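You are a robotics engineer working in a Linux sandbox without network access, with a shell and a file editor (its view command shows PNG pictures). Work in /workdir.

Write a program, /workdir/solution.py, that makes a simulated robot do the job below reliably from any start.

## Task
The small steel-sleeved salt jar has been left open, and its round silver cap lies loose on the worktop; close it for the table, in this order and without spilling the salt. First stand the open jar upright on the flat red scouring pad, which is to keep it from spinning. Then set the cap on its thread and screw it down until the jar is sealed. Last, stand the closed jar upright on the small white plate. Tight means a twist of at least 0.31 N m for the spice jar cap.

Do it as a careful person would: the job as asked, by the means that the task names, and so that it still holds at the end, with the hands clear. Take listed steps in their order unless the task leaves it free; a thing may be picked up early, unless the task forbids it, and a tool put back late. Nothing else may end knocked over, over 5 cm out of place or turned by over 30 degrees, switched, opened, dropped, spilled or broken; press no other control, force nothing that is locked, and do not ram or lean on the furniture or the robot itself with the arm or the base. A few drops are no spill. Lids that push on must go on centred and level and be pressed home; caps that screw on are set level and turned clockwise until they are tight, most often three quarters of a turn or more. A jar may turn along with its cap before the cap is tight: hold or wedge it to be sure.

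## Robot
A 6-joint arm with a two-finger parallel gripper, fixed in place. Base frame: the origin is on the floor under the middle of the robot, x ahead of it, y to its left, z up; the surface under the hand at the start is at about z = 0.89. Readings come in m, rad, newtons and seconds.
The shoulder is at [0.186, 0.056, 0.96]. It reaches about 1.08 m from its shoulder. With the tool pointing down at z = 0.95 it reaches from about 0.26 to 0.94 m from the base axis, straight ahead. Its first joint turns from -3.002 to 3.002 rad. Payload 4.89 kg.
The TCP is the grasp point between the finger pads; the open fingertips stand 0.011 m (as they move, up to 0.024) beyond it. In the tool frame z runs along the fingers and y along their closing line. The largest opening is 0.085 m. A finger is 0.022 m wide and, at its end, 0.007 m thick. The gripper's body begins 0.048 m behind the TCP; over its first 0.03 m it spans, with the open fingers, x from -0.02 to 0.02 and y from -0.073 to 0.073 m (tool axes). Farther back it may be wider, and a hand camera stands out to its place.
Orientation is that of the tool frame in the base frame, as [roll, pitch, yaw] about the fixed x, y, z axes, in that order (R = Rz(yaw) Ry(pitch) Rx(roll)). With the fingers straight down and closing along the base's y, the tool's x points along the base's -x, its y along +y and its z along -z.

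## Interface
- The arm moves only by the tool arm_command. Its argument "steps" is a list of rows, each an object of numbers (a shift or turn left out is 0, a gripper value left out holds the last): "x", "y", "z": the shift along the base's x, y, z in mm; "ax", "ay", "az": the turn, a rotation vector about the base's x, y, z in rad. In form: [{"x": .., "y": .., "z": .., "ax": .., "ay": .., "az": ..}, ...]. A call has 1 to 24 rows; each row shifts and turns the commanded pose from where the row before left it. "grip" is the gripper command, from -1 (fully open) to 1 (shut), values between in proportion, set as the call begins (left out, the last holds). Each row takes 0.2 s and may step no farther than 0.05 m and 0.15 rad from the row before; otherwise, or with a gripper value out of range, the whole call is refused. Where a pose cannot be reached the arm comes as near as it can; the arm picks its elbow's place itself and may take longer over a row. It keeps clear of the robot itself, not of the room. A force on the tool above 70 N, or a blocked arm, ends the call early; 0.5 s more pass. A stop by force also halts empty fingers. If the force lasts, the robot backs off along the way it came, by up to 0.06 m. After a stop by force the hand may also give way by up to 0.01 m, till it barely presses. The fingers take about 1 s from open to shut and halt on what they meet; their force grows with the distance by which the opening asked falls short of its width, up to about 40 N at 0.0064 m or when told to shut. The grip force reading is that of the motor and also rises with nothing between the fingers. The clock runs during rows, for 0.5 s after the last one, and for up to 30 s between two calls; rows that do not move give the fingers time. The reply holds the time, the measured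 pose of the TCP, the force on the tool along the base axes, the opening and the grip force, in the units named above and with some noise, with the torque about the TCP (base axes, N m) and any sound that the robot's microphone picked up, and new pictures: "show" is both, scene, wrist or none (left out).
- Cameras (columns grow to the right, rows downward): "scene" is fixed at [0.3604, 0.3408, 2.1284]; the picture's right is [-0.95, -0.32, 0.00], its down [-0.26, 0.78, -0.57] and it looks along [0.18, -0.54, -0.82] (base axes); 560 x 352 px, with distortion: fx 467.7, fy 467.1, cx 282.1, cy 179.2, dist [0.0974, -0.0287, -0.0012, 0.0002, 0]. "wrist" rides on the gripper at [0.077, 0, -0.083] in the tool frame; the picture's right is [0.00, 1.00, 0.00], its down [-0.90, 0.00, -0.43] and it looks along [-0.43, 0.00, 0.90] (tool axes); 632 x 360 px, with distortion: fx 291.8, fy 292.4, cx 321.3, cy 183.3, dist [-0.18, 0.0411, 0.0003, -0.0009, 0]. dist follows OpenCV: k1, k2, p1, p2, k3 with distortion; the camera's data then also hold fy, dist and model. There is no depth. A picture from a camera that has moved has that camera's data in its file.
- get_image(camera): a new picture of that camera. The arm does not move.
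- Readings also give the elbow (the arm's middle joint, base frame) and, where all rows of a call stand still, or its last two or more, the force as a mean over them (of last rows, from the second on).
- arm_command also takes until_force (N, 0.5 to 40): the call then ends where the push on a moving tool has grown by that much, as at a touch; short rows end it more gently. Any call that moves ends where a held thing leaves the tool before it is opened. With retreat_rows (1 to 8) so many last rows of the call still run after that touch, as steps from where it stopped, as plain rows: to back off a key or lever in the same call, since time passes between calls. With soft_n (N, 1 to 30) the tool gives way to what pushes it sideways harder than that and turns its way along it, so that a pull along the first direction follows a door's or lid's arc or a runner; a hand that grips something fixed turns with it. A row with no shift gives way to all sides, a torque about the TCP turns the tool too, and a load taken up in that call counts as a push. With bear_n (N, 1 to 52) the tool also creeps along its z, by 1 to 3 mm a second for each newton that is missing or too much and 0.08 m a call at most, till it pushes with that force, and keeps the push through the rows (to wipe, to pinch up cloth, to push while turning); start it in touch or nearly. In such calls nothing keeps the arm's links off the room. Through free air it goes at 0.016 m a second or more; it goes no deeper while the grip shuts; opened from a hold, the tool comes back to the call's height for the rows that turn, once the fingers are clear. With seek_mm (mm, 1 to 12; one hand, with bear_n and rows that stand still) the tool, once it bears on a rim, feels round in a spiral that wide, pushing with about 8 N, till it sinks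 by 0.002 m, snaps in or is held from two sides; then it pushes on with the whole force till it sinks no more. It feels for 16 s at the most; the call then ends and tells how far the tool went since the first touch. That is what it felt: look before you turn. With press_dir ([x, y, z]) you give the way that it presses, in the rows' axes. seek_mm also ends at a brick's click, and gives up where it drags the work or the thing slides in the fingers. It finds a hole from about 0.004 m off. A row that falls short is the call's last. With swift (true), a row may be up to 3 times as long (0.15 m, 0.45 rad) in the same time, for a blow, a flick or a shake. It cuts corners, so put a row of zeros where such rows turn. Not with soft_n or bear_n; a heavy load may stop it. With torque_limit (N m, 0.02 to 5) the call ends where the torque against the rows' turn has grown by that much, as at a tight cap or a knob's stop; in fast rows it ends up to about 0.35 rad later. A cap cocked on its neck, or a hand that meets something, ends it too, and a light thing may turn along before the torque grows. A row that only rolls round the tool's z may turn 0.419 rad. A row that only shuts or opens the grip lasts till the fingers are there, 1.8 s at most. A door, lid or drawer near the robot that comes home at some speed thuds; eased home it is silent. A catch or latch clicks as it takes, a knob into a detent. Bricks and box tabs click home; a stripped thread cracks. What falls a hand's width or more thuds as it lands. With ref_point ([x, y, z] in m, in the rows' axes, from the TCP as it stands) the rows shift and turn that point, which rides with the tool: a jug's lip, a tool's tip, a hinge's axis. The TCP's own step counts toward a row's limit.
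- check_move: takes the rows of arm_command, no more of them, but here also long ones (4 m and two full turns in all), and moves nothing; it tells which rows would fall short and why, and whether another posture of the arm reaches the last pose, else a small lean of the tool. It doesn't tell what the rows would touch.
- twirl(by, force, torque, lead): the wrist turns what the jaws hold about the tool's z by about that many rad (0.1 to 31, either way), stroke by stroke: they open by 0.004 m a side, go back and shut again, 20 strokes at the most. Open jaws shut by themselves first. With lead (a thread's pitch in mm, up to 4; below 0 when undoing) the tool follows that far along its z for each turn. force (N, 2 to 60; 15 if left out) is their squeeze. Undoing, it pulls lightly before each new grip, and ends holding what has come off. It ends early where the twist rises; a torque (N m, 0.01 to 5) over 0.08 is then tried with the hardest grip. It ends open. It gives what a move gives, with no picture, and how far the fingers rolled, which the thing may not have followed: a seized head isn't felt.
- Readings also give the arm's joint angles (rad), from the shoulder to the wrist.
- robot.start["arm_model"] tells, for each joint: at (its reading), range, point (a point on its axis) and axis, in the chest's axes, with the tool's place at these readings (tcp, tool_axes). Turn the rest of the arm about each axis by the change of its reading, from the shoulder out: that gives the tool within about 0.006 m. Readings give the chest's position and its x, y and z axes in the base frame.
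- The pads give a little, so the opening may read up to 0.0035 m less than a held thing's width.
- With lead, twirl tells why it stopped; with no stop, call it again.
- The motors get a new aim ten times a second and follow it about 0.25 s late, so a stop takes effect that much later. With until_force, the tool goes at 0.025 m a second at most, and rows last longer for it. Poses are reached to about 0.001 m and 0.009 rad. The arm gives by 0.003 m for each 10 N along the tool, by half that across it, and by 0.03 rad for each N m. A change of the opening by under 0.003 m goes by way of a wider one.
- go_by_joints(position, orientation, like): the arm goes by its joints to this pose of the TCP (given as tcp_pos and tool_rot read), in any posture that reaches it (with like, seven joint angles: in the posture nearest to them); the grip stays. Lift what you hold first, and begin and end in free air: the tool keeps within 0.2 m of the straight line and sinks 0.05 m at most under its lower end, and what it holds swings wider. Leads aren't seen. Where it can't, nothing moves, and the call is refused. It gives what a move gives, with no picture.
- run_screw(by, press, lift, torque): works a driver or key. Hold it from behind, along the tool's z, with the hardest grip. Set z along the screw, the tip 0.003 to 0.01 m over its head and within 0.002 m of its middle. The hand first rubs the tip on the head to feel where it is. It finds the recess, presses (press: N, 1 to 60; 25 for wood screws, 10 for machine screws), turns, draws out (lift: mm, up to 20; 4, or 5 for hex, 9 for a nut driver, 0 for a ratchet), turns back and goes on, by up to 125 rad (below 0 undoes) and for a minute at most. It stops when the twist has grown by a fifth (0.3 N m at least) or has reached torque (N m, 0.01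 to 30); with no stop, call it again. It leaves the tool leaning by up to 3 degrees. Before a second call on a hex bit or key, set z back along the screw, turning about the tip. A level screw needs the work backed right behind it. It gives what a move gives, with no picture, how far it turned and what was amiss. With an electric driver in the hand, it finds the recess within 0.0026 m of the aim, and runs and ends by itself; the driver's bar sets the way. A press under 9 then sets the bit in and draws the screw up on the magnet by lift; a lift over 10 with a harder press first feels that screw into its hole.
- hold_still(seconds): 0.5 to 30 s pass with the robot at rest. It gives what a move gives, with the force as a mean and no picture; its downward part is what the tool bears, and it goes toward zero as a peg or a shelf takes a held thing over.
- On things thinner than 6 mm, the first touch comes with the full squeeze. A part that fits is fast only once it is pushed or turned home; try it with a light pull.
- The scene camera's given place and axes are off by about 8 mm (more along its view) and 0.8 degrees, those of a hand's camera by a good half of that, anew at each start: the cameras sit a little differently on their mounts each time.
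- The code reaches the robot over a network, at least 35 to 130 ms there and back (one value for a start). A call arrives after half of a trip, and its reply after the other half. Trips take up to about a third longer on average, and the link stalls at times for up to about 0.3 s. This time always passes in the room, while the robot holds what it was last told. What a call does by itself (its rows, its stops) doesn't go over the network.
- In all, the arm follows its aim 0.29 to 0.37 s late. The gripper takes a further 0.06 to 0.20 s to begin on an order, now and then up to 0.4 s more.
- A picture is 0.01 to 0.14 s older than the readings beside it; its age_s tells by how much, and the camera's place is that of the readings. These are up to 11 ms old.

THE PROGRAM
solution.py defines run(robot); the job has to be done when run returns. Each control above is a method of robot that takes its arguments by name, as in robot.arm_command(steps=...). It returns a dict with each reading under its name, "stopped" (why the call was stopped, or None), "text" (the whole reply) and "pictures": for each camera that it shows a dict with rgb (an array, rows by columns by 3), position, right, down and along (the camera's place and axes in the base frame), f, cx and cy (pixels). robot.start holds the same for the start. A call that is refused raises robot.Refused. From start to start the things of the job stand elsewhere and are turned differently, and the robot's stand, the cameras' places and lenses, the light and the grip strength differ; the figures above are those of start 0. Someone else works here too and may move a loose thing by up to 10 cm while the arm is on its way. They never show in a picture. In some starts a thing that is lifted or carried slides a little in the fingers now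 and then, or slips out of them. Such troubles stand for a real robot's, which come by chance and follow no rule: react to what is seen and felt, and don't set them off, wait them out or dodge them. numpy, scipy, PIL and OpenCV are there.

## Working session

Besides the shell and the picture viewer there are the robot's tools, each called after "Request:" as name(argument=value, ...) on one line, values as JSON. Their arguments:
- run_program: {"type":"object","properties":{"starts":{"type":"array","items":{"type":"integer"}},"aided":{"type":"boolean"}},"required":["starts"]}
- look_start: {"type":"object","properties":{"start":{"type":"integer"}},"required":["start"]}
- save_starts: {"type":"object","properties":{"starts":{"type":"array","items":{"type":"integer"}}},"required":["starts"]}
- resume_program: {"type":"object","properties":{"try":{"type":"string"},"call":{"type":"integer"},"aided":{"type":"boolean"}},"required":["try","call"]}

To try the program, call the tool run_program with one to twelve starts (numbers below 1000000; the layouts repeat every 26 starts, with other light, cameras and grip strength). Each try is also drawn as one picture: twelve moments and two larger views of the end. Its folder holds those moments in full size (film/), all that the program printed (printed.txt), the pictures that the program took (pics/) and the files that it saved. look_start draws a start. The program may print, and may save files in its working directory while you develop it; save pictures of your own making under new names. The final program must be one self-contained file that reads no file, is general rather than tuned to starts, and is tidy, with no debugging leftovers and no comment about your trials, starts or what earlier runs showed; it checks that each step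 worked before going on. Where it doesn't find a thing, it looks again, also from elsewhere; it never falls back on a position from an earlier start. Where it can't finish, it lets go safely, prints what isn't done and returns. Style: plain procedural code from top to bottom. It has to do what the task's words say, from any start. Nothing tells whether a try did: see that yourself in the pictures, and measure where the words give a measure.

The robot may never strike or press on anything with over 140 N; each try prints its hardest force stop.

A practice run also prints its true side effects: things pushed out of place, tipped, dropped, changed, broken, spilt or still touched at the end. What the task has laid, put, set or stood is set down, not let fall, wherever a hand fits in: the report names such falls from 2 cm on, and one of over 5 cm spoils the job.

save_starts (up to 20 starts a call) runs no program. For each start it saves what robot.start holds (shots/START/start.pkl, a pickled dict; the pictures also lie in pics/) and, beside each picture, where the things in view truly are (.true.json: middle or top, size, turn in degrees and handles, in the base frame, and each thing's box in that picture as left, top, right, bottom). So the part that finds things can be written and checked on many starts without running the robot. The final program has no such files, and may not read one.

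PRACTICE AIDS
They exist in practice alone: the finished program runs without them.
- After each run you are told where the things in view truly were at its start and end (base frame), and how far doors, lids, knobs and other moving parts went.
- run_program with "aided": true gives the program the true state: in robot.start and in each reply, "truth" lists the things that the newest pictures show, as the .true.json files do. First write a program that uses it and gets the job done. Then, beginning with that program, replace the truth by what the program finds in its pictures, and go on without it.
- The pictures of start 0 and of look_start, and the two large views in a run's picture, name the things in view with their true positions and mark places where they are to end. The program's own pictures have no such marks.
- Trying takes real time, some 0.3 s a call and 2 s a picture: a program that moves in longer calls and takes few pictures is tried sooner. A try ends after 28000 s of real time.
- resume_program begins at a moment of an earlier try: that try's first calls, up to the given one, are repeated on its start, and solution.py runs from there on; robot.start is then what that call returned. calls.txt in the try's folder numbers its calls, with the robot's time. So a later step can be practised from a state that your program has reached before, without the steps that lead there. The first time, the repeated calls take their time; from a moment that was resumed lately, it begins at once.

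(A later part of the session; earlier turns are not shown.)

Request:
run_program(starts=[44,45,46,47,48,49,50,51,52,53,54,55], aided=true)

```text
start 44: the program ran to its end; ended at 234 s after 141 calls; force stops 0; side effects: none; picture: runs/034_start44/film.png
truly, at the start (base frame, m): rock salt jar middle [0.915, -0.141, 0.938], turned -178.0 degrees; scouring pad middle [0.463, -0.358, 0.895], turned -138.0 degrees; side plate middle [0.587, -0.576, 0.9], turned 170.0 degrees; spice jar cap middle [0.59, -0.18, 0.897], turned -90.0 degrees
truly, at the end (base frame, m): rock salt jar middle [0.586, -0.575, 0.944], turned 130.0 degrees; scouring pad middle [0.464, -0.362, 0.895], turned -138.0 degrees; side plate middle [0.587, -0.576, 0.9], turned 170.0 degrees; spice jar cap middle [0.586, -0.575, 1.0], turned 24.0 degrees
truly, parts that move: cutlery drawer slides from 0 (shut) to 420 (open) mm: 0 at the start, 0 to 0 on the way, 0 at the end; kitchen scale tare button slides from 0 (shut) to 2 (open) mm: -0 at the start, -0 to -0 on the way, -0 at the end; pepper mill head turns from 0 (shut) to 360 (open) degrees: 0 at the start, 0 to 0 on the way, 0 at the end; sesame mill head turns from 0 (shut) to 360 (open) degrees: -0 at the start, -0 to -0 on the way, -0 at the end; small tongs arm turns from 0 (shut) to 3 (open) degrees: -0 at the start, -0 to -0 on the way, -0 at the end
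The jar is closed and stands on the plate.

start 45: the program ran to its end; ended at 217 s after 129 calls; force stops 0; side effects: none; picture: runs/034_start45/film.png
truly, at the start (base frame, m): rock salt jar middle [0.884, -0.155, 0.938], turned 161.0 degrees; scouring pad middle [0.394, -0.301, 0.895], turned 108.0 degrees; side plate middle [0.53, -0.649, 0.9], turned 79.0 degrees; spice jar cap middle [0.54, -0.18, 0.897], turned -90.0 degrees
truly, at the end (base frame, m): rock salt jar middle [0.532, -0.65, 0.944], turned 93.0 degrees; scouring pad middle [0.395, -0.303, 0.895], turned 107.0 degrees; side plate middle [0.53, -0.649, 0.9], turned 79.0 degrees; spice jar cap middle [0.532, -0.65, 1.0], turned -94.0 degrees
truly, parts that move: pepper mill head turns from 0 (shut) to 360 (open) degrees: 0 at the start, 0 to 0 on the way, 0 at the end; cutlery drawer slides from 0 (shut) to 420 (open) mm: 0 at the start, 0 to 0 on the way, 0 at the end; sesame mill head turns from 0 (shut) to 360 (open) degrees: -0 at the start, -0 to -0 on the way, -0 at the end; small tongs arm turns from 0 (shut) to 3 (open) degrees: -0 at the start, -0 to -0 on the way, -0 at the end
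The jar is closed and stands on the plate.

start 46: the program ran to its end; ended at 288 s after 173 calls; force stops 0; side effects: none; picture: runs/034_start46/film.png
truly, at the start (base frame, m): rock salt jar middle [1.004, -0.028, 0.938], turned -101.0 degrees; scouring pad middle [0.423, -0.248, 0.895], turned 19.0 degrees; side plate middle [0.704, -0.515, 0.9], turned -10.0 degrees
truly, at the end (base frame, m): rock salt jar middle [0.702, -0.515, 0.944], turned -140.0 degrees; scouring pad middle [0.425, -0.251, 0.895], turned 19.0 degrees; side plate middle [0.704, -0.515, 0.9], turned -10.0 degrees; spice jar cap middle [0.702, -0.515, 1.0], turned 51.0 degrees; rubber glove middle [0.84, -0.5, 1.285], its own corners [[0.772, -0.461, 1.217], [0.775, -0.48, 1.226], [0.899, -0.534, 1.149], [0.875, -0.508, 1.449]], 15% lying open; wooden spatula middle [0.845, -0.245, 1.285], turned -38.0 degrees; rubber glove middle [0.862, -0.487, 1.285], its own corners [[0.796, -0.444, 1.217], [0.827, -0.479, 1.448], [0.926, -0.512, 1.149], [0.905, -0.494, 1.234]], 16% lying open; cotton glove middle [0.835, -0.384, 1.342], its own corners [[0.781, -0.334, 1.339], [0.797, -0.365, 1.267], [0.872, -0.426, 1.265], [0.861, -0.397, 1.436]], 22% lying open; palm scrubber middle [0.836, -0.282, 1.36], turned -150.0 degrees; palm scrubber middle [0.854, -0.313, 1.352], turned -150.0 degrees; wide turner middle [0.846, -0.194, 1.32], turned -38.0 degrees; cotton glove middle [0.867, -0.38, 1.342], its own corners [[0.83, -0.338, 1.265], [0.841, -0.367, 1.436], [0.921, -0.43, 1.339], [0.905, -0.399, 1.267]], 23% lying open
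truly, parts that move: pepper mill head turns from 0 (shut) to 360 (open) degrees: 0 at the start, 0 to 0 on the way, 0 at the end; sesame mill head turns from 0 (shut) to 360 (open) degrees: -0 at the start, -0 to -0 on the way, -0 at the end; small tongs arm turns from 0 (shut) to 3 (open) degrees: -0 at the start, -0 to -0 on the way, -0 at the end
The jar is closed and stands on the plate.

start 47: the program ran to its end; ended at 182 s after 120 calls; force stops 0; side effects: none; picture: runs/034_start47/film.png
truly, at the start (base frame, m): rock salt jar middle [0.947, -0.023, 0.938], turned 148.0 degrees; scouring pad middle [0.749, -0.055, 0.895], turned 81.0 degrees; side plate middle [0.687, -0.526, 0.9], turned 47.0 degrees; mug middle [0.68, 0.12, 0.937], turned 110.0 degrees; spice jar cap middle [0.59, -0.08, 0.897], turned -90.0 degrees; cereal bowl middle [0.69, 0.32, 0.921], turned -90.0 degrees
truly, at the end (base frame, m): rock salt jar middle [0.688, -0.525, 0.944], turned 114.0 degrees; scouring pad middle [0.75, -0.056, 0.895], turned 81.0 degrees; side plate middle [0.687, -0.526, 0.9], turned 47.0 degrees; spice jar cap middle [0.688, -0.525, 1.0], turned 54.0 degrees; rubber glove middle [0.84, -0.499, 1.285], its own corners [[0.772, -0.461, 1.217], [0.775, -0.48, 1.226], [0.899, -0.534, 1.149], [0.875, -0.507, 1.449]], 15% lying open; wooden spatula middle [0.845, -0.245, 1.285], turned -38.0 degrees; rubber glove middle [0.862, -0.486, 1.285], its own corners [[0.796, -0.444, 1.217], [0.827, -0.479, 1.448], [0.926, -0.511, 1.149], [0.905, -0.493, 1.234]], 16% lying open; cotton glove middle [0.835, -0.384, 1.342], its own corners [[0.781, -0.334, 1.339], [0.797, -0.365, 1.267], [0.872, -0.426, 1.265], [0.861, -0.397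, 1.436]], 22% lying open; palm scrubber middle [0.836, -0.282, 1.36], turned -150.0 degrees; palm scrubber middle [0.854, -0.313, 1.352], turned -150.0 degrees; wide turner middle [0.846, -0.194, 1.32], turned -38.0 degrees; cotton glove middle [0.867, -0.38, 1.342], its own corners [[0.83, -0.338, 1.265], [0.841, -0.367, 1.436], [0.921, -0.43, 1.339], [0.905, -0.399, 1.267]], 23% lying open
truly, parts that move: pepper mill head turns from 0 (shut) to 360 (open) degrees: 0 at the start, 0 to 0 on the way, 0 at the end; sesame mill head turns from 0 (shut) to 360 (open) degrees: -0 at the start, -0 to -0 on the way, -0 at the end; cutlery drawer slides from 0 (shut) to 420 (open) mm: 0 at the start, 0 to 0 on the way, 0 at the end; small tongs arm turns from 0 (shut) to 3 (open) degrees: -0 at the start, -0 to -0 on the way, -0 at the end
The jar is closed and stands on the plate.

start 48: the program ran to its end; ended at 195 s after 126 calls; force stops 0; side effects: none; picture: runs/034_start48/film.png
truly, at the start (base frame, m): rock salt jar middle [0.966, -0.097, 0.938], turned 95.0 degrees; scouring pad middle [0.538, -0.333, 0.895], turned 11.0 degrees; side plate middle [0.462, -0.516, 0.9], turned 83.0 degrees; spice jar cap middle [0.59, -0.13, 0.897], turned -90.0 degrees; ladle middle [0.843, -0.114, 1.326], turned -38.0 degrees; serving spoon middle [0.846, -0.151, 1.323], turned -38.0 degrees; narrow turner middle [0.844, -0.199, 1.327], turned -38.0 degrees; mug middle [0.68, 0.07, 0.937], turned 110.0 degrees; wide turner middle [0.846, -0.244, 1.32], turned -38.0 degrees; wooden spatula middle [0.845, -0.295, 1.285], turned -38.0 degrees; palm scrubber middle [0.836, -0.332, 1.36], turned -150.0 degrees; palm scrubber middle [0.854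, -0.363, 1.352], turned -150.0 degrees
truly, at the end (base frame, m): rock salt jar middle [0.462, -0.514, 0.944], turned 60.0 degrees; scouring pad middle [0.538, -0.334, 0.895], turned 11.0 degrees; side plate middle [0.462, -0.516, 0.9], turned 83.0 degrees; spice jar cap middle [0.462, -0.514, 1.0], turned 22.0 degrees
truly, parts that move: sesame mill head turns from 0 (shut) to 360 (open) degrees: -0 at the start, -0 to -0 on the way, -0 at the end; cutlery drawer slides from 0 (shut) to 420 (open) mm: 0 at the start, 0 to 0 on the way, 0 at the end; pepper mill head turns from 0 (shut) to 360 (open) degrees: 0 at the start, 0 to 0 on the way, 0 at the end
The jar is closed and stands on the plate.

start 49: the program ran to its end; ended at 209 s after 125 calls; force stops 0; side effects: none; picture: runs/034_start49/film.png
truly, at the start (base frame, m): rock salt jar middle [0.869, -0.097, 0.938], turned -123.0 degrees; scouring pad middle [0.442, -0.304, 0.895], turned 14.0 degrees; side plate middle [0.382, -0.561, 0.9], turned -21.0 degrees; mug middle [0.63, 0.07, 0.937], turned 110.0 degrees; ladle middle [0.793, -0.114, 1.326], turned -38.0 degrees; cereal bowl middle [0.64, 0.27, 0.921], turned -90.0 degrees; spice jar cap middle [0.54, -0.13, 0.897], turned -90.0 degrees; serving spoon middle [0.796, -0.151, 1.323], turned -38.0 degrees; tumbler middle [0.75, 0.18, 0.936], turned -90.0 degrees; narrow turner middle [0.794, -0.199, 1.327], turned -38.0 degrees; sesame pinch pot middle [0.81, 0.06, 0.913], turned -90.0 degrees; wide turner middle [0.796, -0.244, 1.32], turned -38.0 degrees
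truly, at the end (base frame, m): rock salt jar middle [0.383, -0.558, 0.944], turned 163.0 degrees; scouring pad middle [0.442, -0.306, 0.895], turned 13.0 degrees; side plate middle [0.382, -0.561, 0.9], turned -21.0 degrees; spice jar cap middle [0.383, -0.558, 1.0], turned 23.0 degrees
truly, parts that move: cutlery drawer slides from 0 (shut) to 420 (open) mm: 0 at the start, 0 to 0 on the way, 0 at the end; pepper mill head turns from 0 (shut) to 360 (open) degrees: 0 at the start, 0 to 0 on the way, 0 at the end; sesame mill head turns from 0 (shut) to 360 (open) degrees: -0 at the start, -0 to -0 on the way, -0 at the end
The jar is closed and stands on the plate.

start 50: the program ran to its end; ended at 220 s after 134 calls; force stops 0; side effects: none; picture: runs/034_start50/film.png
truly, at the start (base frame, m): rock salt jar middle [0.876, -0.108, 0.938], turned 155.0 degrees; scouring pad middle [0.382, -0.406, 0.895], turned 55.0 degrees; side plate middle [0.609, -0.536, 0.9], turned 158.0 degrees; mug middle [0.63, 0.02, 0.937], turned 110.0 degrees; ladle middle [0.793, -0.164, 1.326], turned -38.0 degrees; spice jar cap middle [0.54, -0.18, 0.897], turned -90.0 degrees; serving spoon middle [0.796, -0.201, 1.323], turned -38.0 degrees; narrow turner middle [0.794, -0.249, 1.327], turned -38.0 degrees; wide turner middle [0.796, -0.294, 1.32], turned -38.0 degrees; wooden spatula middle [0.795, -0.345, 1.285], turned -38.0 degrees; sesame pinch pot middle [0.81, 0.01, 0.913], turned -90.0 degrees; tumbler middle [0.75, 0.13, 0.936], turned -90.0 degrees; cereal bowl middle [0.64, 0.22, 0.921], turned -90.0 degrees; palm scrubber middle [0.786, -0.382, 1.36], turned -150.0 degrees; palm scrubber middle [0.804, -0.413, 1.352], turned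 -150.0 degrees; spice jar cap middle [0.933, -0.233, 0.994], turned -90.0 degrees
truly, at the end (base frame, m): rock salt jar middle [0.607, -0.535, 0.944], turned 120.0 degrees; scouring pad middle [0.382, -0.412, 0.895], turned 55.0 degrees; side plate middle [0.609, -0.536, 0.9], turned 158.0 degrees; spice jar cap middle [0.607, -0.535, 1.0], turned 61.0 degrees; wooden spatula middle [0.795, -0.345, 1.285], turned -38.0 degrees; wide turner middle [0.796, -0.294, 1.32], turned -38.0 degrees; palm scrubber middle [0.786, -0.382, 1.36], turned -150.0 degrees; narrow turner middle [0.794, -0.249, 1.327], turned -38.0 degrees; palm scrubber middle [0.804, -0.413, 1.352], turned -150.0 degrees; cotton glove middle [0.785, -0.484, 1.342], its own corners [[0.731, -0.434, 1.339], [0.747, -0.465, 1.267], [0.822, -0.526, 1.265], [0.811, -0.497, 1.436]], 22% lying open
truly, parts that move: cutlery drawer slides from 0 (shut) to 420 (open) mm: 0 at the start, 0 to 0 on the way, 0 at the end; strip light switch turns from -5 (shut) to 5 (open) degrees: 5 at the start, 5 to 5 on the way, 5 at the end; pepper mill head turns from 0 (shut) to 360 (open) degrees: 0 at the start, 0 to 0 on the way, 0 at the end; sesame mill head turns from 0 (shut) to 360 (open) degrees: -0 at the start, -0 to -0 on the way, -0 at the end; small tongs arm turns from 0 (shut) to 3 (open) degrees: -0 at the start, -0 to -0 on the way, -0 at the end
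The jar is closed and stands on the plate.

start 51: the program ran to its end; ended at 198 s after 126 calls; force stops 0; side effects: none; picture: runs/034_start51/film.png
truly, at the start (base frame, m): rock salt jar middle [0.941, -0.08, 0.938], turned 14.0 degrees; scouring pad middle [0.542, -0.318, 0.895], turned -31.0 degrees; side plate middle [0.613, -0.582, 0.9], turned -34.0 degrees; wooden spatula middle [0.795, -0.295, 1.285], turned -38.0 degrees; wide turner middle [0.796, -0.244, 1.32], turned -38.0 degrees; narrow turner middle [0.794, -0.199, 1.327], turned -38.0 degrees; serving spoon middle [0.796, -0.151, 1.323], turned -38.0 degrees; spice jar cap middle [0.54, -0.13, 0.897], turned -90.0 degrees; palm scrubber middle [0.786, -0.332, 1.36], turned -150.0 degrees; ladle middle [0.793, -0.114, 1.326], turned -38.0 degrees; palm scrubber middle [0.804, -0.363, 1.352], turned -150.0 degrees; cotton glove middle [0.785, -0.434, 1.342], its own corners [[0.731, -0.384, 1.339], [0.747, -0.415, 1.267], [0.822, -0.476, 1.265], [0.811, -0.447, 1.436]], 22% lying open; cotton glove middle [0.817, -0.43, 1.342], its own corners [[0.78, -0.388, 1.265], [0.791, -0.417, 1.436], [0.871, -0.48, 1.339], [0.855, -0.449, 1.267]], 23% lying open; rubber glove middle [0.79, -0.549, 1.285], its own corners [[0.722, -0.511, 1.217], [0.725, -0.53, 1.226], [0.849, -0.584, 1.149], [0.825, -0.557, 1.449]], 15% lying open; mug middle [0.63, 0.07, 0.937], turned 110.0 degrees; rubber glove middle [0.812, -0.536, 1.285], its own corners [[0.746, -0.494, 1.217], [0.777, -0.529, 1.448], [0.876, -0.561, 1.149], [0.855, -0.543, 1.234]], 16% lying open
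truly, at the end (base frame, m): rock salt jar middle [0.615, -0.581, 0.944], turned -32.0 degrees; scouring pad middle [0.543, -0.319, 0.895], turned -32.0 degrees; side plate middle [0.613, -0.582, 0.9], turned -34.0 degrees; spice jar cap middle [0.615, -0.581, 1.0], turned -170.0 degrees; wooden spatula middle [0.795, -0.295, 1.285], turned -38.0 degrees; rubber glove middle [0.79, -0.549, 1.285], its own corners [[0.722, -0.511, 1.217], [0.725, -0.53, 1.226], [0.849, -0.584, 1.149], [0.825, -0.557, 1.449]], 15% lying open; rubber glove middle [0.812, -0.536, 1.285], its own corners [[0.746, -0.494, 1.217], [0.777, -0.529, 1.448], [0.876, -0.561, 1.149], [0.855, -0.543, 1.234]], 16% lying open; cotton glove middle [0.785, -0.434, 1.342], its own corners [[0.731, -0.384, 1.339], [0.747, -0.415, 1.267], [0.822, -0.476, 1.265], [0.811, -0.447, 1.436]], 22% lying open; palm scrubber middle [0.786, -0.332, 1.36], turned -150.0 degrees; palm scrubber middle [0.804, -0.363, 1.352], turned -150.0 degrees; wide turner middle [0.796, -0.244, 1.32], turned -38.0 degrees
truly, parts that move: sesame mill head turns from 0 (shut) to 360 (open) degrees: -0 at the start, -0 to -0 on the way, -0 at the end; pepper mill head turns from 0 (shut) to 360 (open) degrees: 0 at the start, 0 to 0 on the way, 0 at the end; strip light switch turns from -5 (shut) to 5 (open) degrees: 5 at the start, 5 to 5 on the way, 5 at the end; cutlery drawer slides from 0 (shut) to 420 (open) mm: 0 at the start, 0 to 0 on the way, 0 at the end; small tongs arm turns from 0 (shut) to 3 (open) degrees: -0 at the start, -0 to -0 on the way, -0 at the end
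The jar is closed and stands on the plate.

start 52: the program ran to its end; ended at 198 s after 132 calls; force stops 0; side effects: none; picture: runs/034_start52/film.png
truly, at the start (base frame, m): rock salt jar middle [0.947, -0.09, 0.938], turned 13.0 degrees; scouring pad middle [0.709, -0.354, 0.895], turned 23.0 degrees; side plate middle [0.442, -0.584, 0.9], turned 27.0 degrees; mug middle [0.68, 0.07, 0.937], turned 110.0 degrees; spice jar cap middle [0.59, -0.13, 0.897], turned -90.0 degrees; ladle middle [0.843, -0.114, 1.326], turned -38.0 degrees; serving spoon middle [0.846, -0.151, 1.323], turned -38.0 degrees; narrow turner middle [0.844, -0.199, 1.327], turned -38.0 degrees; cereal bowl middle [0.69, 0.27, 0.921], turned -90.0 degrees
truly, at the end (base frame, m): rock salt jar middle [0.442, -0.581, 0.944], turned -21.0 degrees; scouring pad middle [0.709, -0.355, 0.895], turned 23.0 degrees; side plate middle [0.442, -0.584, 0.9], turned 27.0 degrees; spice jar cap middle [0.442, -0.581, 1.0], turned -10.0 degrees
truly, parts that move: sesame mill head turns from 0 (shut) to 360 (open) degrees: -0 at the start, -0 to -0 on the way, -0 at the end; pepper mill head turns from 0 (shut) to 360 (open) degrees: 0 at the start, 0 to 0 on the way, 0 at the end; cutlery drawer slides from 0 (shut) to 420 (open) mm: 0 at the start, 0 to 0 on the way, 0 at the end
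The jar is closed and stands on the plate.

start 53: the program ran to its end; ended at 204 s after 130 calls; force stops 0; side effects: none; picture: runs/034_start53/film.png
truly, at the start (base frame, m): rock salt jar middle [0.907, -0.091, 0.938], turned 92.0 degrees; scouring pad middle [0.598, -0.296, 0.895], turned 175.0 degrees; side plate middle [0.414, -0.532, 0.9], turned -15.0 degrees; spice jar cap middle [0.54, -0.13, 0.897], turned -90.0 degrees; wooden spatula middle [0.795, -0.295, 1.285], turned -38.0 degrees; palm scrubber middle [0.786, -0.332, 1.36], turned -150.0 degrees
truly, at the end (base frame, m): rock salt jar middle [0.416, -0.532, 0.944], turned 41.0 degrees; scouring pad middle [0.599, -0.296, 0.895], turned 174.0 degrees; side plate middle [0.414, -0.532, 0.9], turned -15.0 degrees; spice jar cap middle [0.416, -0.532, 1.0], turned 138.0 degrees
truly, parts that move: pepper mill head turns from 0 (shut) to 360 (open) degrees: 0 at the start, 0 to 0 on the way, 0 at the end; sesame mill head turns from 0 (shut) to 360 (open) degrees: -0 at the start, -0 to -0 on the way, -0 at the end
The jar is closed and stands on the plate.

start 54: the program ran to its end; ended at 211 s after 126 calls; force stops 0; side effects: none; picture: runs/034_start54/film.png
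truly, at the start (base frame, m): rock salt jar middle [0.948, -0.014, 0.938], turned 104.0 degrees; scouring pad middle [0.461, -0.149, 0.895], turned -67.0 degrees; side plate middle [0.673, -0.383, 0.9], turned -122.0 degrees; cotton glove middle [0.835, -0.384, 1.342], its own corners [[0.781, -0.334, 1.339], [0.797, -0.365, 1.267], [0.872, -0.426, 1.265], [0.861, -0.397, 1.436]], 22% lying open; palm scrubber middle [0.836, -0.282, 1.36], turned -150.0 degrees; wooden spatula middle [0.845, -0.245, 1.285], turned -38.0 degrees; palm scrubber middle [0.854, -0.313, 1.352], turned -150.0 degrees; wide turner middle [0.846, -0.194, 1.32], turned -38.0 degrees; rubber glove middle [0.84, -0.5, 1.285], its own corners [[0.772, -0.461, 1.217], [0.775, -0.48, 1.226], [0.899, -0.534, 1.149], [0.875, -0.508, 1.449]], 15% lying open; cotton glove middle [0.867, -0.38, 1.342], its own corners [[0.83, -0.338, 1.265], [0.841, -0.367, 1.436], [0.921, -0.43, 1.339], [0.905, -0.399, 1.267]], 23% lying open; narrow turner middle [0.844, -0.149, 1.327], turned -38.0 degrees; rubber glove middle [0.862, -0.487, 1.285], its own corners [[0.796, -0.444, 1.217], [0.827, -0.479, 1.448], [0.926, -0.512, 1.149], [0.905, -0.494, 1.234]], 16% lying open
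truly, at the end (base frame, m): rock salt jar middle [0.671, -0.383, 0.944], turned 72.0 degrees; scouring pad middle [0.463, -0.15, 0.895], turned -67.0 degrees; side plate middle [0.673, -0.383, 0.9], turned -122.0 degrees; spice jar cap middle [0.671, -0.383, 1.0], turned -51.0 degrees; wooden spatula middle [0.845, -0.245, 1.285], turned -38.0 degrees; wide turner middle [0.846, -0.194, 1.32], turned -38.0 degrees; mug middle [0.68, 0.12, 0.937], turned 110.0 degrees; palm scrubber middle [0.836, -0.282, 1.36], turned -150.0 degrees; narrow turner middle [0.844, -0.149, 1.327], turned -38.0 degrees
truly, parts that move: pepper mill head turns from 0 (shut) to 360 (open) degrees: 0 at the start, 0 to 0 on the way, 0 at the end; sesame mill head turns from 0 (shut) to 360 (open) degrees: -0 at the start, -0 to -0 on the way, -0 at the end
The jar is closed and stands on the plate.

start 55: the program ran to its end; ended at 208 s after 130 calls; force stops 0; side effects: none; picture: runs/034_start55/film.png
truly, at the start (base frame, m): rock salt jar middle [0.936, -0.07, 0.938], turned -100.0 degrees; scouring pad middle [0.441, -0.284, 0.895], turned 91.0 degrees; side plate middle [0.767, -0.571, 0.9], turned -150.0 degrees; spice jar cap middle [0.59, -0.13, 0.897], turned -90.0 degrees; narrow turner middle [0.844, -0.199, 1.327], turned -38.0 degrees; wide turner middle [0.846, -0.244, 1.32], turned -38.0 degrees; serving spoon middle [0.846, -0.151, 1.323], turned -38.0 degrees; wooden spatula middle [0.845, -0.295, 1.285], turned -38.0 degrees; ladle middle [0.843, -0.114, 1.326], turned -38.0 degrees; palm scrubber middle [0.836, -0.332, 1.36], turned -150.0 degrees; mug middle [0.68, 0.07, 0.937], turned 110.0 degrees; palm scrubber middle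 [0.854, -0.363, 1.352], turned -150.0 degrees; cotton glove middle [0.835, -0.434, 1.342], its own corners [[0.781, -0.384, 1.339], [0.797, -0.415, 1.267], [0.872, -0.476, 1.265], [0.861, -0.447, 1.436]], 22% lying open; cotton glove middle [0.867, -0.43, 1.342], its own corners [[0.83, -0.388, 1.265], [0.841, -0.417, 1.436], [0.921, -0.48, 1.339], [0.905, -0.449, 1.267]], 23% lying open
truly, at the end (base frame, m): rock salt jar middle [0.766, -0.574, 0.944], turned -116.0 degrees; scouring pad middle [0.443, -0.288, 0.895], turned 91.0 degrees; side plate middle [0.767, -0.571, 0.9], turned -150.0 degrees; spice jar cap middle [0.766, -0.574, 1.0], turned 76.0 degrees; rubber glove middle [0.84, -0.55, 1.285], its own corners [[0.772, -0.511, 1.217], [0.775, -0.53, 1.226], [0.899, -0.584, 1.149], [0.875, -0.558, 1.449]], 15% lying open; wooden spatula middle [0.845, -0.295, 1.285], turned -38.0 degrees; rubber glove middle [0.862, -0.537, 1.285], its own corners [[0.796, -0.494, 1.217], [0.827, -0.529, 1.448], [0.926, -0.562, 1.149], [0.905, -0.544, 1.234]], 16% lying open; cotton glove middle [0.835, -0.434, 1.342], its own corners [[0.781, -0.384, 1.339], [0.797, -0.415, 1.267], [0.872, -0.476, 1.265], [0.861, -0.447, 1.436]], 22% lying open; palm scrubber middle [0.854, -0.363, 1.352], turned -150.0 degrees; palm scrubber middle [0.836, -0.332, 1.36], turned -150.0 degrees; wide turner middle [0.846, -0.244, 1.32], turned -38.0 degrees; cotton glove middle [0.867, -0.43, 1.342], its own corners [[0.83, -0.388, 1.265], [0.841, -0.417, 1.436], [0.921, -0.48, 1.339], [0.905, -0.449, 1.267]], 23% lying open; slotted wooden block middle [0.98, -0.475, 0.985], turned -90.0 degrees; sesame mill head middle [0.99, -0.307, 1.053], turned to -0.0 degrees (shut 0.0, open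 360.0); narrow turner middle [0.844, -0.199, 1.327], turned -38.0 degrees; sesame mill middle [0.99, -0.307, 0.959], turned -90.0 degrees
truly, parts that move: pepper mill head turns from 0 (shut) to 360 (open) degrees: 0 at the start, 0 to 0 on the way, 0 at the end; cutlery drawer slides from 0 (shut) to 420 (open) mm: 0 at the start, 0 to 0 on the way, 0 at the end; sesame mill head turns from 0 (shut) to 360 (open) degrees: -0 at the start, -0 to -0 on the way, -0 at the end; small tongs arm turns from 0 (shut) to 3 (open) degrees: -0 at the start, -0 to -0 on the way, -0 at the end
The jar is closed and stands on the plate.
```

```bash
cd /workdir; python3 dev/sum.py 034
```

```text
034_start44 t=233.5 pics=46 ang=263.0 Gj Gc TQ17 TQ3 TQ3 Gj
034_start45 t=216.8 pics=46 ang=261.0 Gj Gc TQ17 TQ3 Gj
034_start46 t=288.2 pics=60 ang=258.0 Gj touch@15 slid21@16 Gj Gc [155.9 bring_cap.m stopped in row 4: the held thing left the tool; the commande] Gc TQ17 TQ3 Gj
034_start47 t=181.5 pics=42 ang=259.0 Gj Gc TQ17 TQ3 Gj
034_start48 t=195.2 pics=44 ang=258.0 Gj Gc TQ16 TQ3 Gj
034_start49 t=209.0 pics=44 ang=254.0 Gj Gc TQ17 TQ3 Gj
034_start50 t=219.4 pics=46 ang=260.0 Gj Gc TQ17 TQ3 pad moved 6mm@pic34 Gj
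034_start51 t=197.8 pics=44 ang=262.0 Gj Gc TQ18 TQ3 Gj
034_start52 t=198.0 pics=46 ang=261.0 Gj Gc TQ18 TQ3 Gj slid7@40
034_start53 t=203.9 pics=47 ang=258.0 Gj Gc TQ17 TQ3 Gj
034_start54 t=211.4 pics=44 ang=261.0 Gj Gc TQ17 TQ3 Gj
034_start55 t=207.9 pics=47 ang=260.0 Gj Gc TQ17 TQ3 Gj
```

```bash
cd /workdir; grep -n -A42 "take_cap.g" runs/034_start49/log.txt | tail -62 | cut -c1-220; echo; grep -n "press_and_turn" runs/034_start*/log.txt | cut -c1-230
```

```text
116:97.8 take_cap.g n1 | 0.5198 -0.1249 1.1208 | -0.271 1.554 | F 0.7 0.6 -0.3 Tz -0.01 w 0.0658 g 0.2 q7 -0.283 
117-102.0 take_cap.m n17 | 0.5412 -0.1300 1.0501 | 1.573 1.575 | F -0.4 -0.5 -0.8 Tz -0.01 w 0.0658 g 0.1 q7 -2.107 
118-  pic 28 take_cap wrist
119-     find CAP 0.5391 -0.1289 0.8900 fit 0.63
120-104.0 take_cap.m n4 | 0.5384 -0.1284 0.9551 | 1.571 1.575 | F 0.6 -0.1 0.0 Tz -0.01 w 0.0658 g 0.1 q7 -2.105 
121-  pic 29 take_cap wrist
122-     find CAP 0.5404 -0.1295 0.8900 fit 0.70
123-107.4 take_cap.m n4 | 0.5406 -0.1296 0.9141 | 1.573 1.566 | F -0.1 0.4 -0.1 Tz -0.06 w 0.0658 g 0.1 q7 -2.11 
124:109.7 take_cap.g n1 | 0.5406 -0.1296 0.9143 | 1.573 1.566 | F 0.2 -0.3 -0.7 Tz 0.02 w 0.0504 g 21.4 q7 -2.11 
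125-110.8 bring_cap.m n2 | 0.5413 -0.1292 0.9325 | 1.571 1.571 | F 0.7 -0.3 -0.2 Tz -0.02 w 0.0504 g 22.2 q7 -2.105 
126-112.2 bring_cap.m n3 | 0.5252 -0.1591 0.9344 | 1.571 1.571 | F -1.1 0.0 0.7 Tz 0.0 w 0.0504 g 21.6 q7 -2.176 
127-114.2 bring_cap.m n6 | 0.5241 -0.1581 1.0367 | 1.573 1.568 | F 0.4 0.1 -0.4 Tz 0.0 w 0.0504 g 21.8 q7 -2.18 
128-116.0 bring_cap.m n5 | 0.4385 -0.2528 1.0339 | 1.566 1.573 | F 0.4 0.1 -0.4 Tz -0.01 w 0.0504 g 22.2 q7 -2.452 
129-    T cap 0.439 -0.253 1.017 -90.0 0
130-  pic 30 bring_cap wrist
131-     find MOUTH 0.4412 -0.3048 0.8990 fit 0.84
132-     find_held CAP 0.0001 0.0000 -0.0243 fit 0.65
133-118.4 bring_cap.m n4 | 0.4427 -0.3059 1.0342 | 1.575 1.571 | F -0.3 -0.3 0.4 Tz -0.02 w 0.0499 g 20.9 q7 -2.525 
134-119.7 bring_cap.m n2 | 0.4411 -0.3047 1.0298 | 1.566 1.571 | F 0.8 0.5 -1.3 Tz -0.02 w 0.0499 g 21.2 q7 -2.519 
135-122.0 start_thread.t n14 | 0.4410 -0.3048 1.0211 | 1.566 1.569 | F 0.4 0.5 -0.2 Tz 0.0 w 0.0499 g 21.3 q7 -2.52 stopped in row 8: the force on the tool changed by as much as was aske
136-127.8 start_thread n24 | 0.4408 -0.3044 1.0182 | -1.533 1.567 | F -2.1 -0.2 7.6 Tz 0.04 w 0.0499 g 21.4 q7 0.581 
137-129.4 start_thread.g n1 | 0.4409 -0.3045 1.0186 | -1.534 1.568 | F 0.0 1.1 0.1 Tz -0.06 w 0.0661 g 0.1 q7 0.583 
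138-130.8 tighten.m n3 | 0.4414 -0.3033 1.0505 | -1.535 1.576 | F 1.1 0.5 0.1 Tz -0.04 w 0.0661 g 0.1 q7 0.581 
139-131.9 tighten.m n2 | 0.4408 -0.3047 1.0536 | -1.535 1.576 | F 0.4 -0.3 -0.5 Tz 0.01 w 0.0661 g 0.0 q7 0.578 
140-137.5 tighten.m n24 | 0.4408 -0.3050 1.0532 | 1.276 1.568 | F -0.1 1.0 0.2 Tz 0.02 w 0.0661 g 0.0 q7 -2.229 
141-138.5 tighten.m n1 | 0.4408 -0.3049 1.0533 | 1.274 1.568 | F 0.5 0.3 0.2 Tz -0.04 w 0.0661 g 0.0 q7 -2.227 
142-    T jar 0.441 -0.304 0.947 150.0 0
143-    T pad 0.443 -0.303 0.894 14.0 0
144-    T cap 0.441 -0.304 1.004 98.0 0
145-  pic 31 tighten wrist
146-     find CAP 0.4414 -0.3041 0.9960 fit 0.80
147-140.8 tighten.g n1 | 0.4408 -0.3049 1.0533 | 1.274 1.568 | F 0.5 0.3 -0.9 Tz 0.01 w 0.0301 g 0.2 q7 -2.227 
148-142.2 tighten.m n3 | 0.4407 -0.3051 1.0415 | 1.274 1.568 | F -0.4 0.1 0.0 Tz -0.01 w 0.0301 g 0.1 q7 -2.227 
149-143.4 tighten.m n2 | 0.4422 -0.3033 1.0412 | 1.267 1.573 | F 0.1 -0.4 -0.9 Tz 0.0 w 0.0301 g 0.1 q7 -2.217 
150-144.6 tighten.m n2 | 0.4405 -0.3047 1.0410 | 1.267 1.573 | F -0.7 0.5 0.5 Tz 0.02 w 0.0301 g 0.1 q7 -2.222 
151-146.8 tighten.t n12 | 0.4411 -0.3042 1.0341 | 1.267 1.573 | F -0.1 0.6 1.5 Tz 0.01 w 0.0301 g 0.1 q7 -2.22 stopped in row 8: the force on the tool changed by as much as was aske
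152-149.2 press_and_turn n5 | 0.4416 -0.3050 1.0322 | 1.267 1.575 | F -1.0 3.3 43.6 Tz -0.04 w 0.0323 g 6.7 q7 -2.218 
153-153.3 press_and_turn n24 | 0.4427 -0.3063 1.0322 | -0.257 1.561 | F 0.1 -0.5 3.8 Tz 0.03 w 0.0294 g 0.6 q7 -0.696 stopped in row 17: the torque grew by the amount asked; the commanded 
154-155.7 press_and_turn n5 | 0.4433 -0.3066 1.0311 | -0.255 1.559 | F -0.3 3.0 44.0 Tz -0.02 w 0.0331 g 8.3 q7 -0.696 
155-156.8 press_and_turn n8 | 0.4437 -0.3074 1.0324 | -0.266 1.559 | F -0.1 0.3 4.8 Tz 0.0 w 0.0292 g 1.2 q7 -0.684 stopped in row 3: the torque grew by the amount asked; the commanded p
156-158.2 tighten n3 | 0.4441 -0.3062 1.0667 | -0.266 1.559 | F 1.2 0.1 0.0 Tz 0.0 w 0.0296 g 0.0 q7 -0.682 
157-159.8 tighten.g n1 | 0.4441 -0.3062 1.0666 | -0.266 1.560 | F 0.0 -0.6 0.7 Tz 0.01 w 0.0656 g 0.0 q7 -0.682 
158-    T jar 0.442 -0.308 0.947 147.0 0
159-    T pad 0.443 -0.305 0.894 13.0 0
160-    T cap 0.442 -0.308 1.003 7.0 0
161-  pic 32 clues scene
162-     find PLATE 0.3795 -0.5676 0.8900 fit 0.78
163-163.0 look_towards.m n9 | 0.3160 -0.4540 1.1211 | -1.056 1.267 | F 0.2 0.8 -0.4 Tz 0.01 w 0.0656 g 0.1 q7 -0.291 
164-  pic 33 look_towards wrist
165-     find PLATE 0.3820 -0.5602 0.8900 fit 0.64
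166-165.9 sight_jar.m n9 | 0.4540 -0.1862 1.0613 | -1.662 0.869 | F 0.4 -0.6 0.3 Tz -0.01 w 0.0656 g 0.1 q7 1.166 

runs/034_start44/log.txt:158:151.1 press_and_turn n5 | 0.4628 -0.3582 1.0322 | 1.275 1.573 | F -1.6 3.0 45.1 Tz -0.01 w 0.0316 g 7.1 q7 -2.253 
runs/034_start44/log.txt:159:155.2 press_and_turn n24 | 0.4638 -0.3600 1.0323 | -0.292 1.562 | F 0.4 -0.2 5.8 Tz -0.04 w 0.0289 g 1.1 q7 -0.686 stopped in row 17: the torque grew by the amount asked; the commanded 
runs/034_start44/log.txt:160:157.6 press_and_turn n5 | 0.4642 -0.3604 1.0223 | -0.292 1.562 | F -0.1 2.7 24.0 Tz 0.0 w 0.061 g 10.8 q7 -0.684 
runs/034_start44/log.txt:174:175.1 press_and_turn n5 | 0.4633 -0.3636 1.0311 | 1.267 1.574 | F -1.9 4.3 44.1 Tz -0.06 w 0.0329 g 7.0 q7 -2.25 
runs/034_start44/log.txt:175:176.2 press_and_turn n24 | 0.4637 -0.3641 1.0321 | 1.243 1.575 | F 0.1 0.7 4.8 Tz -0.03 w 0.0294 g 1.1 q7 -2.225 stopped in row 3: the torque grew by the amount asked; the commanded p
runs/034_start44/log.txt:176:178.5 press_and_turn n5 | 0.4640 -0.3651 1.0311 | 1.243 1.576 | F -2.0 4.6 45.9 Tz 0.01 w 0.0319 g 7.2 q7 -2.225 
runs/034_start44/log.txt:177:179.7 press_and_turn n8 | 0.4643 -0.3655 1.0323 | 1.229 1.576 | F -0.3 1.5 6.6 Tz -0.02 w 0.0285 g 0.7 q7 -2.215 stopped in row 3: the torque grew by the amount asked; the commanded p
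runs/034_start45/log.txt:153:152.3 press_and_turn n5 | 0.3947 -0.2989 1.0322 | 1.266 1.574 | F -1.9 3.8 42.0 Tz -0.02 w 0.0312 g 6.1 q7 -2.297 
runs/034_start45/log.txt:154:156.3 press_and_turn n24 | 0.3963 -0.3006 1.0320 | -0.259 1.562 | F 0.6 0.7 4.0 Tz -0.03 w 0.0291 g 0.3 q7 -0.773 stopped in row 17: the torque grew by the amount asked; the commanded 
runs/034_start45/log.txt:155:158.0 press_and_turn n5 | 0.3969 -0.3012 1.0310 | -0.255 1.560 | F -1.7 3.8 44.7 Tz 0.0 w 0.0313 g 6.9 q7 -0.775 
runs/034_start45/log.txt:156:159.0 press_and_turn n8 | 0.3973 -0.3021 1.0321 | -0.264 1.562 | F -1.0 0.5 3.4 Tz -0.03 w 0.0292 g 0.5 q7 -0.768 stopped in row 3: the torque grew by the amount asked; the commanded p
runs/034_start46/log.txt:229:221.6 press_and_turn n5 | 0.4231 -0.2509 1.0319 | 1.276 1.574 | F -2.3 3.9 42.1 Tz -0.04 w 0.0341 g 7.3 q7 -2.189 
runs/034_start46/log.txt:230:225.6 press_and_turn n24 | 0.4245 -0.2520 1.0323 | -0.252 1.562 | F 0.6 -0.2 3.5 Tz -0.02 w 0.0303 g 0.3 q7 -0.658 stopped in row 17: the torque grew by the amount asked; the commanded 
runs/034_start46/log.txt:231:227.4 press_and_turn n5 | 0.4252 -0.2524 1.0308 | -0.247 1.561 | F 0.4 5.0 42.7 Tz -0.04 w 0.0349 g 8.9 q7 -0.661 
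runs/034_start46/log.txt:232:228.5 press_and_turn n8 | 0.4262 -0.2532 1.0322 | -0.262 1.563 | F -0.5 0.3 4.1 Tz -0.03 w 0.0301 g 0.8 q7 -0.642 stopped in row 3: the torque grew by the amount asked; the commanded p
runs/034_start47/log.txt:127:114.0 press_and_turn n5 | 0.7320 -0.0658 1.0325 | 1.272 1.569 | F -4.0 2.2 44.0 Tz 0.0 w 0.0296 g 6.4 q7 -1.571 
runs/034_start47/log.txt:128:118.0 press_and_turn n24 | 0.7355 -0.0656 1.0321 | -0.269 1.557 | F 0.6 -0.3 7.2 Tz -0.03 w 0.0289 g 0.1 q7 -0.026 stopped in row 17: the torque grew by the amount asked; the commanded 
runs/034_start47/log.txt:129:120.3 press_and_turn n5 | 0.7355 -0.0658 1.0311 | -0.269 1.550 | F -1.8 1.5 46.1 Tz -0.01 w 0.0322 g 7.5 q7 -0.028 
runs/034_start47/log.txt:130:121.4 press_and_turn n8 | 0.7371 -0.0655 1.0322 | -0.276 1.555 | F -2.6 -0.1 6.4 Tz -0.01 w 0.0299 g 0.1 q7 -0.017 stopped in row 3: the torque grew by the amount asked; the commanded p
runs/034_start48/log.txt:157:142.5 press_and_turn n5 | 0.5363 -0.3345 1.0323 | 1.269 1.576 | F -2.0 2.7 44.9 Tz 0.02 w 0.0317 g 6.7 q7 -2.112 
runs/034_start48/log.txt:158:146.6 press_and_turn n24 | 0.5378 -0.3362 1.0323 | -0.232 1.562 | F 0.4 0.4 7.4 Tz 0.01 w 0.0291 g 0.7 q7 -0.611 stopped in row 16: the torque grew by the amount asked; the commanded 
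runs/034_start48/log.txt:159:148.2 press_and_turn n5 | 0.5384 -0.3362 1.0312 | -0.234 1.559 | F -0.7 4.4 43.5 Tz -0.01 w 0.0319 g 7.3 q7 -0.609 
runs/034_start48/log.txt:160:149.3 press_and_turn n8 | 0.5391 -0.3369 1.0319 | -0.245 1.565 | F -0.6 0.2 5.8 Tz -0.02 w 0.0292 g 1.2 q7 -0.597 stopped in row 3: the torque grew by the amount asked; the commanded p
runs/034_start49/log.txt:152:149.2 press_and_turn n5 | 0.4416 -0.3050 1.0322 | 1.267 1.575 | F -1.0 3.3 43.6 Tz -0.04 w 0.0323 g 6.7 q7 -2.218 
runs/034_start49/log.txt:153:153.3 press_and_turn n24 | 0.4427 -0.3063 1.0322 | -0.257 1.561 | F 0.1 -0.5 3.8 Tz 0.03 w 0.0294 g 0.6 q7 -0.696 stopped in row 17: the torque grew by the amount asked; the commanded 
runs/034_start49/log.txt:154:155.7 press_and_turn n5 | 0.4433 -0.3066 1.0311 | -0.255 1.559 | F -0.3 3.0 44.0 Tz -0.02 w 0.0331 g 8.3 q7 -0.696 
runs/034_start49/log.txt:155:156.8 press_and_turn n8 | 0.4437 -0.3074 1.0324 | -0.266 1.559 | F -0.1 0.3 4.8 Tz 0.0 w 0.0292 g 1.2 q7 -0.684 stopped in row 3: the torque grew by the amount asked; the commanded p
runs/034_start50/log.txt:165:158.9 press_and_turn n5 | 0.3841 -0.4076 1.0321 | 1.104 1.575 | F -1.0 3.1 42.8 Tz -0.04 w 0.0323 g 5.9 q7 -2.26 
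runs/034_start50/log.txt:166:162.9 press_and_turn n24 | 0.3852 -0.4097 1.0320 | -0.419 1.564 | F -0.2 1.4 3.1 Tz -0.02 w 0.0305 g 0.3 q7 -0.742 stopped in row 17: the torque grew by the amount asked; the commanded 
runs/034_start50/log.txt:167:164.7 press_and_turn n5 | 0.3854 -0.4102 1.0311 | -0.419 1.561 | F -1.4 4.3 45.4 Tz -0.01 w 0.0322 g 7.2 q7 -0.742 
runs/034_start50/log.txt:168:165.7 press_and_turn n8 | 0.3860 -0.4111 1.0320 | -0.426 1.563 | F -0.3 0.7 4.9 Tz -0.01 w 0.0303 g 0.5 q7 -0.735 stopped in row 3: the torque grew by the amount asked; the commanded p
runs/034_start51/log.txt:154:141.2 press_and_turn n5 | 0.5414 -0.3225 1.0323 | 1.268 1.575 | F -2.7 2.9 42.8 Tz -0.01 w 0.032 g 6.2 q7 -2.089 
runs/034_start51/log.txt:155:145.3 press_and_turn n24 | 0.5444 -0.3227 1.0320 | -0.362 1.564 | F 0.1 0.2 4.3 Tz -0.05 w 0.03 g 0.2 q7 -0.461 stopped in row 18: the torque grew by the amount asked; the commanded 
runs/034_start51/log.txt:156:147.1 press_and_turn n5 | 0.5447 -0.3228 1.0313 | -0.360 1.559 | F -2.7 3.1 44.0 Tz -0.01 w 0.0321 g 7.0 q7 -0.461 
runs/034_start51/log.txt:157:148.1 press_and_turn n8 | 0.5455 -0.3238 1.0320 | -0.370 1.566 | F -0.5 0.6 5.8 Tz -0.05 w 0.0301 g 0.4 q7 -0.449 stopped in row 3: the torque grew by the amount asked; the commanded p
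runs/034_start52/log.txt:150:133.0 press_and_turn n5 | 0.7091 -0.3603 1.0323 | 1.271 1.575 | F -3.7 2.5 42.8 Tz 0.0 w 0.0315 g 6.3 q7 -1.958 
runs/034_start52/log.txt:151:137.2 press_and_turn n24 | 0.7114 -0.3608 1.0319 | -0.372 1.562 | F -0.2 -1.2 4.6 Tz -0.04 w 0.0301 g 0.4 q7 -0.314 stopped in row 18: the torque grew by the amount asked; the commanded 
runs/034_start52/log.txt:152:139.0 press_and_turn n5 | 0.7114 -0.3607 1.0312 | -0.371 1.554 | F -0.3 1.6 44.6 Tz -0.03 w 0.0319 g 8.1 q7 -0.314 
runs/034_start52/log.txt:153:140.0 press_and_turn n8 | 0.7123 -0.3615 1.0321 | -0.379 1.559 | F -0.1 0.0 4.6 Tz 0.03 w 0.03 g 0.0 q7 -0.305 stopped in row 3: the torque grew by the amount asked; the commanded p
runs/034_start53/log.txt:151:137.3 press_and_turn n5 | 0.6014 -0.2980 1.0323 | 1.276 1.573 | F -2.7 2.3 43.8 Tz 0.01 w 0.0315 g 6.2 q7 -1.998 
runs/034_start53/log.txt:152:141.5 press_and_turn n24 | 0.6026 -0.2979 1.0319 | -0.304 1.564 | F -0.1 1.3 6.8 Tz -0.05 w 0.0293 g 0.8 q7 -0.415 stopped in row 17: the torque grew by the amount asked; the commanded 
runs/034_start53/log.txt:153:143.3 press_and_turn n5 | 0.6030 -0.2981 1.0314 | -0.301 1.555 | F -1.1 2.9 44.4 Tz -0.01 w 0.0317 g 7.1 q7 -0.421 
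runs/034_start53/log.txt:154:144.3 press_and_turn n8 | 0.6039 -0.2985 1.0323 | -0.311 1.559 | F -1.3 -0.7 4.0 Tz 0.0 w 0.0291 g 0.6 q7 -0.408 stopped in row 3: the torque grew by the amount asked; the commanded p
runs/034_start54/log.txt:149:150.0 press_and_turn n5 | 0.4621 -0.1505 1.0322 | 1.269 1.576 | F -3.0 0.7 42.3 Tz 0.01 w 0.0315 g 6.6 q7 -1.941 
runs/034_start54/log.txt:150:154.0 press_and_turn n24 | 0.4637 -0.1512 1.0319 | -0.258 1.568 | F 0.2 -0.9 3.2 Tz 0.0 w 0.0296 g 0.4 q7 -0.415 stopped in row 17: the torque grew by the amount asked; the commanded 
runs/034_start54/log.txt:151:155.7 press_and_turn n5 | 0.4639 -0.1520 1.0313 | -0.257 1.562 | F -4.8 2.3 43.2 Tz -0.02 w 0.0315 g 6.7 q7 -0.421 
runs/034_start54/log.txt:152:156.7 press_and_turn n8 | 0.4645 -0.1519 1.0321 | -0.267 1.564 | F -1.9 -0.7 3.8 Tz -0.05 w 0.0294 g 0.3 q7 -0.408 stopped in row 3: the torque grew by the amount asked; the commanded p
runs/034_start55/log.txt:152:139.4 press_and_turn n5 | 0.4385 -0.2904 1.0320 | 1.272 1.574 | F -1.1 2.7 45.2 Tz 0.0 w 0.0333 g 7.6 q7 -2.21 
runs/034_start55/log.txt:153:143.4 press_and_turn n24 | 0.4411 -0.2918 1.0322 | -0.257 1.561 | F 0.0 0.7 4.2 Tz -0.01 w 0.0302 g 0.6 q7 -0.679 stopped in row 17: the torque grew by the amount asked; the commanded 
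runs/034_start55/log.txt:154:145.0 press_and_turn n5 | 0.4416 -0.2917 1.0309 | -0.257 1.559 | F -2.1 5.2 45.4 Tz -0.03 w 0.0342 g 8.2 q7 -0.677 
runs/034_start55/log.txt:155:146.1 press_and_turn n8 | 0.4425 -0.2925 1.0323 | -0.270 1.561 | F 0.5 -0.7 4.8 Tz -0.01 w 0.0298 g 0.2 q7 -0.661 stopped in row 3: the torque grew by the amount asked; the commanded p
```

```bash
cd /workdir; cat > /tmp/t.py <<'E'
import glob,re
for d in sorted(glob.glob('/workdir/runs/034_start*')+glob.glob('/workdir/runs/021_start*')):
    T={};out=[];hs=[]
    for l in open(d+'/log.txt'):
        p=l.split()
        if not p: continue
        if p[0]=='T': T[p[1]]=[float(x) for x in p[2:7]]
        if p[0]=='pic' and (p[2] in('bring_cap','tighten') or (out and p[2]=='clues' and len(out)<5 and out[-1][0]=='tighten')):
            if p[2]=='bring_cap': out=[]
            out.append((p[2],T['jar'][3],T['cap'][3],T['cap'][2]))
        if len(p)>1 and p[1]=='press_and_turn' and p[2]!='n5': hs.append(float(p[8]))
    s=''
    for a,b in zip(out,out[1:]): s+=f" | jar {(b[1]-a[1]+180)%360-180:+.0f} cap {(b[2]-a[2]-20)%360-340:+.0f} rel {((b[2]-b[1])-(a[2]-a[1])-20)%360-340:+.0f}"
    print(d[-11:],s,hs)
E
python3 /tmp/t.py
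```

```text
021_start26  | jar -6 cap -178 rel -172 | jar -3 cap -90 rel -87 [-0.294, -0.306]
021_start27  | jar -5 cap -177 rel -172 | jar -4 cap -92 rel -88 [-0.264, -0.283]
021_start28  | jar -7 cap -177 rel -170 | jar -1 cap -92 rel -91 [-0.267, -0.276]
021_start29  | jar -6 cap -177 rel -171 | jar -2 cap -90 rel -88 [-0.266, -0.276]
021_start30  | jar -8 cap -178 rel -170 | jar +0 cap -90 rel -90 [-0.283, -0.287]
021_start31  | jar -13 cap -177 rel -164 | jar -2 cap -98 rel -96 [-0.397, -0.402]
021_start32  | jar -11 cap -178 rel -167 | jar -1 cap -94 rel -93 [-0.33, -0.343]
021_start33  | jar -5 cap -178 rel -173 | jar -6 cap -92 rel -86 [-1.066, -1.079]
021_start34  | jar -6 cap -177 rel -171 | jar -2 cap -89 rel -87 [-0.233, -0.249]
021_start36  | jar -6 cap -178 rel -172 | jar -2 cap -91 rel -89 [-0.265, -0.285]
021_start39  | jar -9 cap -177 rel -168 | jar -3 cap -93 rel -90 [-0.301, -0.313]
021_start42  | jar -8 cap -178 rel -170 | jar -1 cap -91 rel -90 [-0.29, -0.29]
034_start44  | jar -8 cap -178 rel -170 | jar -2 cap -92 rel -90 | jar -2 cap -5 rel -3 [-0.292, 1.243, 1.229]
034_start45  | jar -5 cap -177 rel -172 | jar -3 cap -91 rel -88 [-0.259, -0.264]
034_start46  | jar -6 cap -178 rel -172 | jar -4 cap -90 rel -86 [-0.252, -0.262]
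034_start47  | jar -8 cap -178 rel -170 | jar -2 cap -91 rel -89 [-0.269, -0.276]
034_start48  | jar -5 cap -178 rel -173 | jar -3 cap -89 rel -86 [-0.232, -0.245]
034_start49  | jar -6 cap -172 rel -166 | jar -3 cap -91 rel -88 [-0.257, -0.266]
034_start50  | jar -6 cap -177 rel -171 | jar -1 cap -90 rel -89 [-0.419, -0.426]
034_start51  | jar -11 cap -178 rel -167 | jar -1 cap -96 rel -95 [-0.362, -0.37]
034_start52  | jar -12 cap -178 rel -166 | jar -2 cap -97 rel -95 [-0.372, -0.379]
034_start53  | jar -10 cap -177 rel -167 | jar -1 cap -93 rel -92 [-0.304, -0.311]
034_start54  | jar -6 cap -178 rel -172 | jar +1 cap -88 rel -89 [-0.258, -0.267]
034_start55  | jar -5 cap -178 rel -173 | jar -5 cap -91 rel -86 [-0.257, -0.27]
```

```bash
cd /workdir; cp dev/main.py dev/main_v4.py; cp dev/main.py solution.py; awk 'length>120{print FILENAME": "FNR": "length}' solution.py; python3 -m pyflakes solution.py 2>&1 | head; python3 - <<'E'
import ast,re
src=open('/workdir/solution.py').read(); t=ast.parse(src)
names=[n.name for n in t.body if isinstance(n,(ast.FunctionDef,ast.ClassDef))]+[x.id for n in t.body if isinstance(n,ast.Assign) for x in n.targets if isinstance(x,ast.Name)]
print([n for n in names if len(re.findall(r'\b'+n+r'\b',src))<2])
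for f in t.body:
    if isinstance(f,ast.FunctionDef):
        st={x.id for x in ast.walk(f) if isinstance(x,ast.Name) and isinstance(x.ctx,ast.Store)}|{a.arg for a in f.args.args}
        ld={x.id for x in ast.walk(f) if isinstance(x,ast.Name) and isinstance(x.ctx,ast.Load)}
        if st-ld-{'_'}: print(f.name,st-ld)
E
grep -n "#" solution.py; grep -nE "open\(|truth|pickle|print" solution.py
```

```text
python3.13: No module named pyflakes
['run']
10:PIVOT = np.array([0.06, 0.0, 0.0])  # the axis of the arm's first joint
11:DOWN = np.pi / 2                    # dip of the fingers when they work from above
12:SLANT = np.radians(42)              # dip of the fingers when they hold the jar
22:FREE_DEPTH = 0.37                   # utensils hang over the worktop farther in than this
23:TIGHT = 0.38                        # N m, with a margin over the 0.31 that seals the jar
24:PRESS = 46                          # N, so that the pad holds the jar against that twist
33:# Geometry
89:# The arm
199:# Pictures
264:    # Edges as strength and doubled angle, so that light-to-dark and dark-to-light count alike.
274:    # The worktop sets the picture's white: "pale" is what resembles it.
283:# Round things. An outline is a list of (radius, height, angle from the camera's side, runs upright).
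412:# The pad and the worktop
475:# Looking about
546:# Moving the jar
696:# The cap
816:# The job
848:        print("The jar is closed and stands on the plate.")
850:        print(f"Stopped, as {trouble}. Not done: {', '.join(steps[done:])}.")
854:        print(f"The hand couldn't be taken clear, as {trouble}.")
```

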